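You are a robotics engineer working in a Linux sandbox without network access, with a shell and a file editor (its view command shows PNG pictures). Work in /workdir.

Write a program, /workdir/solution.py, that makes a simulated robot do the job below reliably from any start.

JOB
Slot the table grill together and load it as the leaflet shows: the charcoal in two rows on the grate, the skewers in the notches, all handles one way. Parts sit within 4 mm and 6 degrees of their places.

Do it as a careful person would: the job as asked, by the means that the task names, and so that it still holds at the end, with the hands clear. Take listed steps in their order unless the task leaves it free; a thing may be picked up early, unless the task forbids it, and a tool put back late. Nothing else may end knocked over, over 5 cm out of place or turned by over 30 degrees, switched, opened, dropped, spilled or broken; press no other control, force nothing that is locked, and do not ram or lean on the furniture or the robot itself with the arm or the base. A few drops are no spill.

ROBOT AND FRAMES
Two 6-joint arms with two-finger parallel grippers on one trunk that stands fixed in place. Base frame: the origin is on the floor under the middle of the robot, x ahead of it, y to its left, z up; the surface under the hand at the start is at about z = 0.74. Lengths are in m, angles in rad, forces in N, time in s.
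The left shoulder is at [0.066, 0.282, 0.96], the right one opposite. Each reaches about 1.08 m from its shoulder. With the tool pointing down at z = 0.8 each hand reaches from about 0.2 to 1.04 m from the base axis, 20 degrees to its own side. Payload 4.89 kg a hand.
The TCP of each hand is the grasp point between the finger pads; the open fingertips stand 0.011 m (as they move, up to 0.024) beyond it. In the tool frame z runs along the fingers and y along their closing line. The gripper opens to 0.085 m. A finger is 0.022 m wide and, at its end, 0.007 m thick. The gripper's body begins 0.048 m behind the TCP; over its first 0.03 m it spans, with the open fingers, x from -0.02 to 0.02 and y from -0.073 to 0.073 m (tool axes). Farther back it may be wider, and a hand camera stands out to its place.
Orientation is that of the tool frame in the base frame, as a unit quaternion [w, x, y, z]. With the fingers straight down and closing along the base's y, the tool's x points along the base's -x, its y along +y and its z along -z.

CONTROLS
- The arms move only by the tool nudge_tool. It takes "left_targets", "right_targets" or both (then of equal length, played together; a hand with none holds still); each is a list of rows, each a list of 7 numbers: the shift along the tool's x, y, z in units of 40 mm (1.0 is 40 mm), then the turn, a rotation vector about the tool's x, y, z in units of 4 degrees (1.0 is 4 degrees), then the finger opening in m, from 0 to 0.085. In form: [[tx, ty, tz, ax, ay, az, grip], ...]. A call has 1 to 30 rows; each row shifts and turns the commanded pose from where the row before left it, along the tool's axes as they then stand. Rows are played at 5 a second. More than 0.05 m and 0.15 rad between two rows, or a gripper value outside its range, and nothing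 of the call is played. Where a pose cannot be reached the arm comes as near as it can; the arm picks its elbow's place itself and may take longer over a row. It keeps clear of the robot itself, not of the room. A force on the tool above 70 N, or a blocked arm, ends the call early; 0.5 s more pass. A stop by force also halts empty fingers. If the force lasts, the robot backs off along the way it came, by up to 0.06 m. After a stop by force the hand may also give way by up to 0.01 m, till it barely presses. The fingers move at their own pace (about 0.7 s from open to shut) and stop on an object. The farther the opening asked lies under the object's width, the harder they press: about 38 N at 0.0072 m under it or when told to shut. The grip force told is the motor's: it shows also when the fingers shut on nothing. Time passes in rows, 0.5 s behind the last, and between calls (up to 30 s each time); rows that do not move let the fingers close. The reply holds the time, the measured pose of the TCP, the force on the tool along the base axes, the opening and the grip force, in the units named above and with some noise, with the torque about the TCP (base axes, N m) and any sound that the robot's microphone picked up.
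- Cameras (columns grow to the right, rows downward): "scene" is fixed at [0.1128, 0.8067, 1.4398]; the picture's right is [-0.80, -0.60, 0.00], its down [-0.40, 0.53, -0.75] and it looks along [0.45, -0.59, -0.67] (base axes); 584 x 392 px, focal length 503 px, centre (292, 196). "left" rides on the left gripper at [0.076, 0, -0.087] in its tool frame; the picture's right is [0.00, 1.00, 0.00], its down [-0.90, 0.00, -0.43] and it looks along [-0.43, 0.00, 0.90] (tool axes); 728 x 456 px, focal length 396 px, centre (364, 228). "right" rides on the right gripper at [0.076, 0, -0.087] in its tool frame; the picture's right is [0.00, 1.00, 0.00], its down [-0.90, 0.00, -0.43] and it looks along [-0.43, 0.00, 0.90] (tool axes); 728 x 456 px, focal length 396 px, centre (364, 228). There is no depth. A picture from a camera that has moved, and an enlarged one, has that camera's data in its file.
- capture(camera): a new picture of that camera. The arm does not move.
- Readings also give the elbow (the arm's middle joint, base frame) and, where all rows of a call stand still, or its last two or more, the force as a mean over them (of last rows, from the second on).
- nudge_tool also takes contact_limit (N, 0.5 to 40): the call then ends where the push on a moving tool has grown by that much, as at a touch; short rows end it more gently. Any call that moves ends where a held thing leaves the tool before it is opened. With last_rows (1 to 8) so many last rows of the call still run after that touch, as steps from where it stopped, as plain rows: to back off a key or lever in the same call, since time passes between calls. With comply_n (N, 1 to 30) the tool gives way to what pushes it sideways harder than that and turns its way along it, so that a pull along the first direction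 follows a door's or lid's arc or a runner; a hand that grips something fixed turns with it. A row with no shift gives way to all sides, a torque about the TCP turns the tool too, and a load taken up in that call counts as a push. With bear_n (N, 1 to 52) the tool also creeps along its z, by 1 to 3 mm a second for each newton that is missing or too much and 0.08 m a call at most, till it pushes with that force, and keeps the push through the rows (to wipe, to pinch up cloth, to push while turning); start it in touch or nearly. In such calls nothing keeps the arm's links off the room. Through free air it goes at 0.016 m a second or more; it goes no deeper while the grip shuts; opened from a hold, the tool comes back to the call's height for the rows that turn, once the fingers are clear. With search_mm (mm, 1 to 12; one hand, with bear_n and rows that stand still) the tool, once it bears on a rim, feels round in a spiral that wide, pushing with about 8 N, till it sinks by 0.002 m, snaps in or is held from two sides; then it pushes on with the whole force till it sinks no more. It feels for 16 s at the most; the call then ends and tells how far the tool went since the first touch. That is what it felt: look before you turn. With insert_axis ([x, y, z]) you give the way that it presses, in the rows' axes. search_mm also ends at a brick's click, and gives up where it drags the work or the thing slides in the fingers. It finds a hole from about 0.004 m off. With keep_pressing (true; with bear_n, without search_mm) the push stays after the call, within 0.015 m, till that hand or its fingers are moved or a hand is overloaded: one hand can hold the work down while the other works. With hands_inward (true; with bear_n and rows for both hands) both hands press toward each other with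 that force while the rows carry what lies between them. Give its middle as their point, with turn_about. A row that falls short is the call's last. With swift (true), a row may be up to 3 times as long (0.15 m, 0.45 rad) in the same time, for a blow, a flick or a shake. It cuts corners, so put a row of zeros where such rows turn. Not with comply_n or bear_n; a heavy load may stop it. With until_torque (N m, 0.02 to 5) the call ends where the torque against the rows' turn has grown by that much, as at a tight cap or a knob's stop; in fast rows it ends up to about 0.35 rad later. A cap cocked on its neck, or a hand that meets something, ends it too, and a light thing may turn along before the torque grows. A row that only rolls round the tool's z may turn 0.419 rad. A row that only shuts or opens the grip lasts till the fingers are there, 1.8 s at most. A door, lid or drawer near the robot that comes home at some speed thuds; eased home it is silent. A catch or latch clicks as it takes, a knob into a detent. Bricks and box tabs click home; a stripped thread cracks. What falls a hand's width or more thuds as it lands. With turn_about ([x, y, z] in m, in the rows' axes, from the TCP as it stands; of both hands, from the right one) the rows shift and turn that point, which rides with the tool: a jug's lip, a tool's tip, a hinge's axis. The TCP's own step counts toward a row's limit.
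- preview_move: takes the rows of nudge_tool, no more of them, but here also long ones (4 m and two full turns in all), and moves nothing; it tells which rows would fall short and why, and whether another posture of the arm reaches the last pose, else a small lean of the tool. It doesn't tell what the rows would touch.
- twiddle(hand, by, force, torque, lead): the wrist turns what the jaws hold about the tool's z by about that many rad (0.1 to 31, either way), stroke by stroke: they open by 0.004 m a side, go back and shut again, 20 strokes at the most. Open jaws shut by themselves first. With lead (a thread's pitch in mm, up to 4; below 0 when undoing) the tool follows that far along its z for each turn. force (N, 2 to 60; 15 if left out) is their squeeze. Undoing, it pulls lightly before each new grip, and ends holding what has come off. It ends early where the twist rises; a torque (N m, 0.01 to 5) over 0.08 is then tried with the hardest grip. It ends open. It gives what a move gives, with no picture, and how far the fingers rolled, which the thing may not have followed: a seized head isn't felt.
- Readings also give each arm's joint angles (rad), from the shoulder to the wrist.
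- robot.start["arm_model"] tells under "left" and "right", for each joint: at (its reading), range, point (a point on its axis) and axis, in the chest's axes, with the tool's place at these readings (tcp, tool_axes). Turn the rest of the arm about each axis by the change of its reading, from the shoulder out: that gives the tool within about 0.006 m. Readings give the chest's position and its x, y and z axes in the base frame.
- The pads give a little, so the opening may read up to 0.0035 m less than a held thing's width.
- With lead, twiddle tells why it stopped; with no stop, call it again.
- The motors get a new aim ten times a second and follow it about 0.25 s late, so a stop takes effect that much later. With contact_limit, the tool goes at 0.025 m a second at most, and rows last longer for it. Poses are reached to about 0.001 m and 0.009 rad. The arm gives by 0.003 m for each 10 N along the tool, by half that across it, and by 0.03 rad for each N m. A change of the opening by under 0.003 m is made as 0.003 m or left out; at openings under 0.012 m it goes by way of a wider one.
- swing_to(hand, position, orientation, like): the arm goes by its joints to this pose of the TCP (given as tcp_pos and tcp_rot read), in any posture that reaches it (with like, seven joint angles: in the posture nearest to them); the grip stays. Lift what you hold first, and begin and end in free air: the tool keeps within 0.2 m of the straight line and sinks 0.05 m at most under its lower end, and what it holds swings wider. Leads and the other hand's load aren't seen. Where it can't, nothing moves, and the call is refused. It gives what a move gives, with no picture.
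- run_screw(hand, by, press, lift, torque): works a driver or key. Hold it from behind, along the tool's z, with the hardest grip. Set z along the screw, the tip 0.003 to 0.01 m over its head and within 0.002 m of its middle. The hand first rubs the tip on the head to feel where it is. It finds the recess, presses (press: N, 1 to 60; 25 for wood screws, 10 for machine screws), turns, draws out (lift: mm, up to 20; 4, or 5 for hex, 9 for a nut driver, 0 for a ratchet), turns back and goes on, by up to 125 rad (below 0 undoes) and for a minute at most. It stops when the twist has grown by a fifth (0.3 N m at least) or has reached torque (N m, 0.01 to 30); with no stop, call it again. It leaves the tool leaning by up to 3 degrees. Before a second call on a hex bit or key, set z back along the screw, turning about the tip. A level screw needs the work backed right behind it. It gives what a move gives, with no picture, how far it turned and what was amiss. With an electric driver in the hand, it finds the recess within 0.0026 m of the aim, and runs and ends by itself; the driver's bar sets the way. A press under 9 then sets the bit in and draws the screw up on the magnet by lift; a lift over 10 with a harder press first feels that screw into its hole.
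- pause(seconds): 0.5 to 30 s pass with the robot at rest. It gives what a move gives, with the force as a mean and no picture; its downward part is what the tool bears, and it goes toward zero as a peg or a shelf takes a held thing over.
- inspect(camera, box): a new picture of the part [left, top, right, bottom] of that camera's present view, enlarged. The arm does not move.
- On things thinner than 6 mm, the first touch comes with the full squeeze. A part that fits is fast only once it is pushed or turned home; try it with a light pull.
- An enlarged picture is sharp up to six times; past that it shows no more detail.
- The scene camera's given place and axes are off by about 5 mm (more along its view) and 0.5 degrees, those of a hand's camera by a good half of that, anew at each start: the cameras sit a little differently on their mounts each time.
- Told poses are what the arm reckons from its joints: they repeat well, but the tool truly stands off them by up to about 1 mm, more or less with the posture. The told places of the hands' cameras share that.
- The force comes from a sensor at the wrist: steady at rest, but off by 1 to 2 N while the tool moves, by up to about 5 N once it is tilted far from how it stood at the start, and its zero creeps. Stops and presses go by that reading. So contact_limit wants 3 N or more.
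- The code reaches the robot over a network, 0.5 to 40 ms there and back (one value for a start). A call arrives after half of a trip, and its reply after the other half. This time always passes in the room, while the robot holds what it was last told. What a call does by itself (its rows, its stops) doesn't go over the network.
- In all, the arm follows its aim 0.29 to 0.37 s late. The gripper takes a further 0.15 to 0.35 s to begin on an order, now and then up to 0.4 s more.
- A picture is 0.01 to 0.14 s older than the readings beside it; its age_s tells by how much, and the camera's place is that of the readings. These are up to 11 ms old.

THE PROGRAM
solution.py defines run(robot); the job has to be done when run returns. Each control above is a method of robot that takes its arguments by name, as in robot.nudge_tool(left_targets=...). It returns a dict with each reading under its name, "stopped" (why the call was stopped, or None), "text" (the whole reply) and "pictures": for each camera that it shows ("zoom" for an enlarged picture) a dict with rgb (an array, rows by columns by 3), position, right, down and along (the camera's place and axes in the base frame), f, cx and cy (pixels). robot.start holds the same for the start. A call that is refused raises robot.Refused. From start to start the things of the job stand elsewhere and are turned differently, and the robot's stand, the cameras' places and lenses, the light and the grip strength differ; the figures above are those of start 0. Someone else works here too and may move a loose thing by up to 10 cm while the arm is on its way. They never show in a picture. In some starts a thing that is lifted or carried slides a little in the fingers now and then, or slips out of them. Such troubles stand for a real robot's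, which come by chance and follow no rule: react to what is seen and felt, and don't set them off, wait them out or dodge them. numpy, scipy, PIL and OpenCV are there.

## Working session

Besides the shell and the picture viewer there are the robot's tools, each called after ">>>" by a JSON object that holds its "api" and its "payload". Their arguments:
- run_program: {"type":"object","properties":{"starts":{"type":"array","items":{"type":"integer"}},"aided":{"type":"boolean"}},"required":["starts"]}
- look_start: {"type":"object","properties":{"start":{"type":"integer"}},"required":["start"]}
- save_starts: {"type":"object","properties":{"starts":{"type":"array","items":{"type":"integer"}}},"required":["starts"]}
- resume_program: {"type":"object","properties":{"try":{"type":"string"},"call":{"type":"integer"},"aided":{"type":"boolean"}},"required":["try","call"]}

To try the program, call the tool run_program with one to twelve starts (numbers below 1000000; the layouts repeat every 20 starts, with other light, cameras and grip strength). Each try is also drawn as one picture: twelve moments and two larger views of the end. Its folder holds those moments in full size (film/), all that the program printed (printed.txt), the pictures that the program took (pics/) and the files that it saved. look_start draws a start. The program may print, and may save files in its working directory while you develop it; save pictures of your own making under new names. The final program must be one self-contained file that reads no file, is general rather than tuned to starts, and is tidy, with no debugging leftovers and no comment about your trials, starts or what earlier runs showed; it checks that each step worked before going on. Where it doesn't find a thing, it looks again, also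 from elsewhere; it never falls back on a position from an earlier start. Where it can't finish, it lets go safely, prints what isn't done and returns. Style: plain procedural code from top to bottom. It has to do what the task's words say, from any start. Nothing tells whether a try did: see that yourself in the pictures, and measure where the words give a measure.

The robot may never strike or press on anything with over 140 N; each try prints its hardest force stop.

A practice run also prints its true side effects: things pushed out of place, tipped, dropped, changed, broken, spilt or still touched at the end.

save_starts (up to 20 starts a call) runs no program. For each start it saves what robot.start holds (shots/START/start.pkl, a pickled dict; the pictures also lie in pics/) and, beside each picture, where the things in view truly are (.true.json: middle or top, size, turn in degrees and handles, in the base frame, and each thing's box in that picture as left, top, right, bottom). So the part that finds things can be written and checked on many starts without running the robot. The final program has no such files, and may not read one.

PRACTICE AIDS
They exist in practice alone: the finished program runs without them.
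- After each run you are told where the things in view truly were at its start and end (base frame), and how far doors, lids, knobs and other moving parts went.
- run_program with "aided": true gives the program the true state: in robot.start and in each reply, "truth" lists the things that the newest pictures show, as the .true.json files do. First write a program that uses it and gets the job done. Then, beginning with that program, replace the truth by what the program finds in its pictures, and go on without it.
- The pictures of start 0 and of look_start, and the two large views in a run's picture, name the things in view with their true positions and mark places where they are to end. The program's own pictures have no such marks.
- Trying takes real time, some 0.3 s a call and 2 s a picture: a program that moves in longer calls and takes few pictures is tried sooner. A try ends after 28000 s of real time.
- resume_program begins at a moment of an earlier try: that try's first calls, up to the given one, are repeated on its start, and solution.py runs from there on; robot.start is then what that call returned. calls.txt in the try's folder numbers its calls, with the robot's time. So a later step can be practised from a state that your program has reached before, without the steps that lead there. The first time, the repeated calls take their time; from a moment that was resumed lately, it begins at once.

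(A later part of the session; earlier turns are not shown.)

View /workdir/tmp/v1.png

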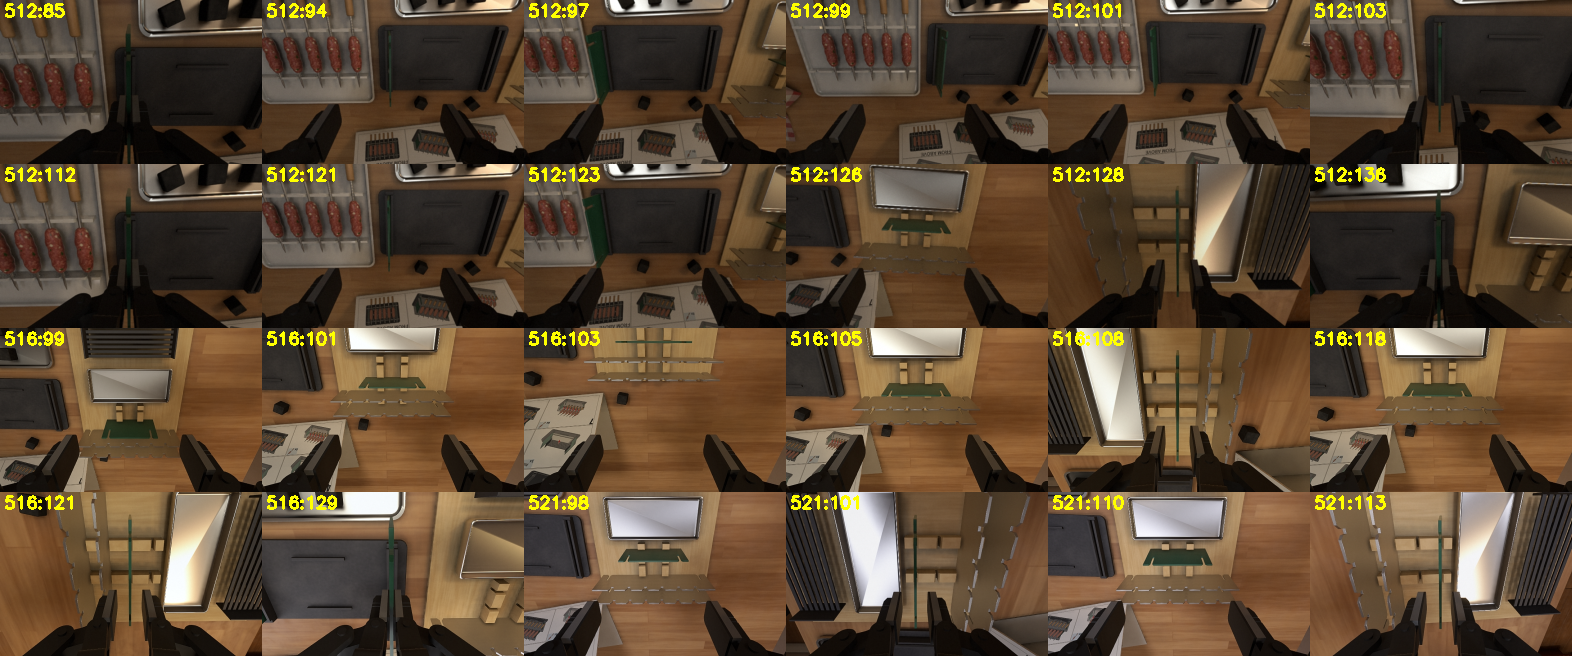

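View /workdir/tmp/v2.png

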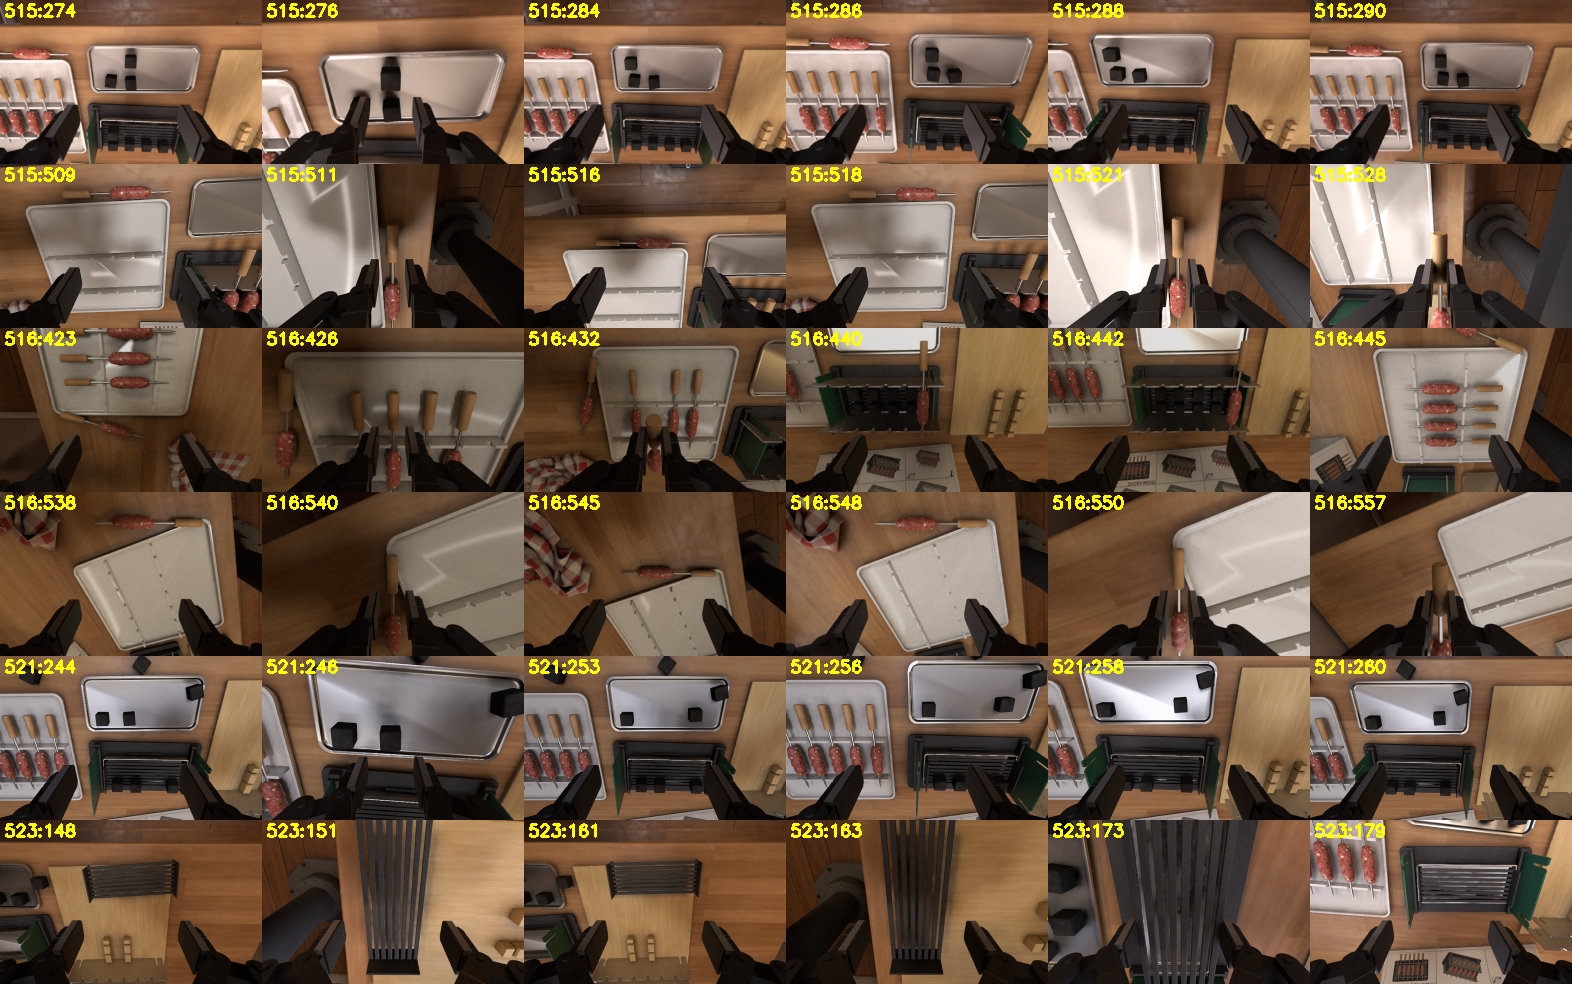

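View /workdir/tmp/v3.png

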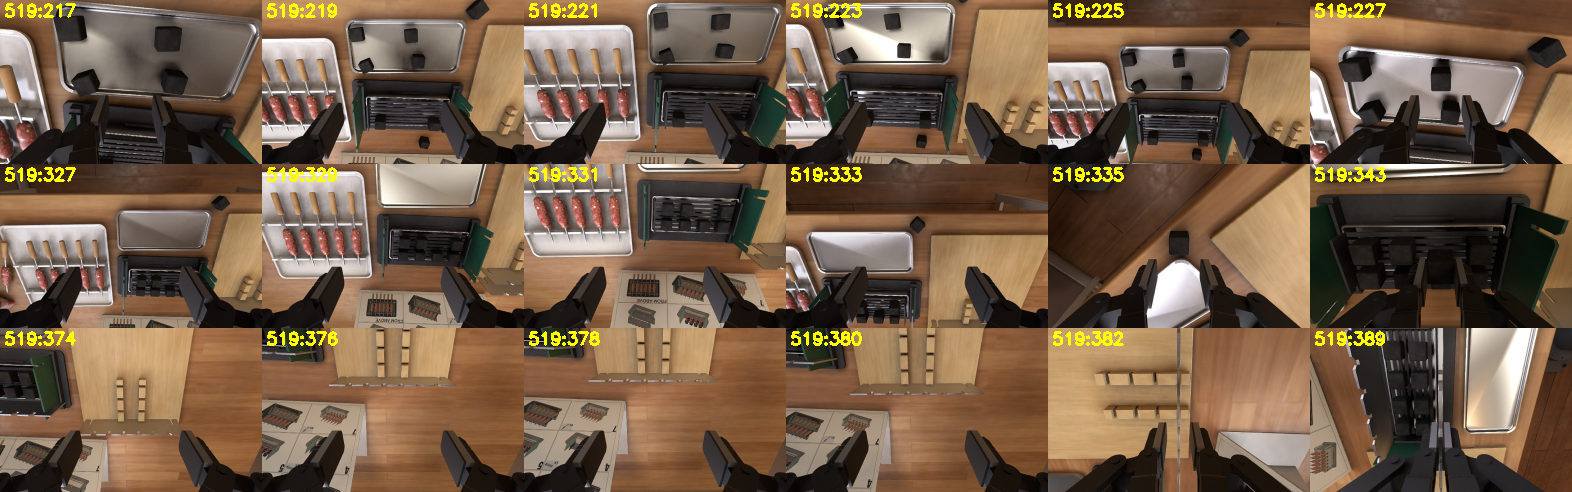

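```bash
cd /workdir && cmp solution.py <(cat snap/040/*.py) && echo "solution.py is the version just run" && grep -c -i "truth\|_log\|pickle\|imwrite\|open(" solution.py; wc -l solution.py
```

```text
solution.py is the version just run
0
1358 solution.py
```

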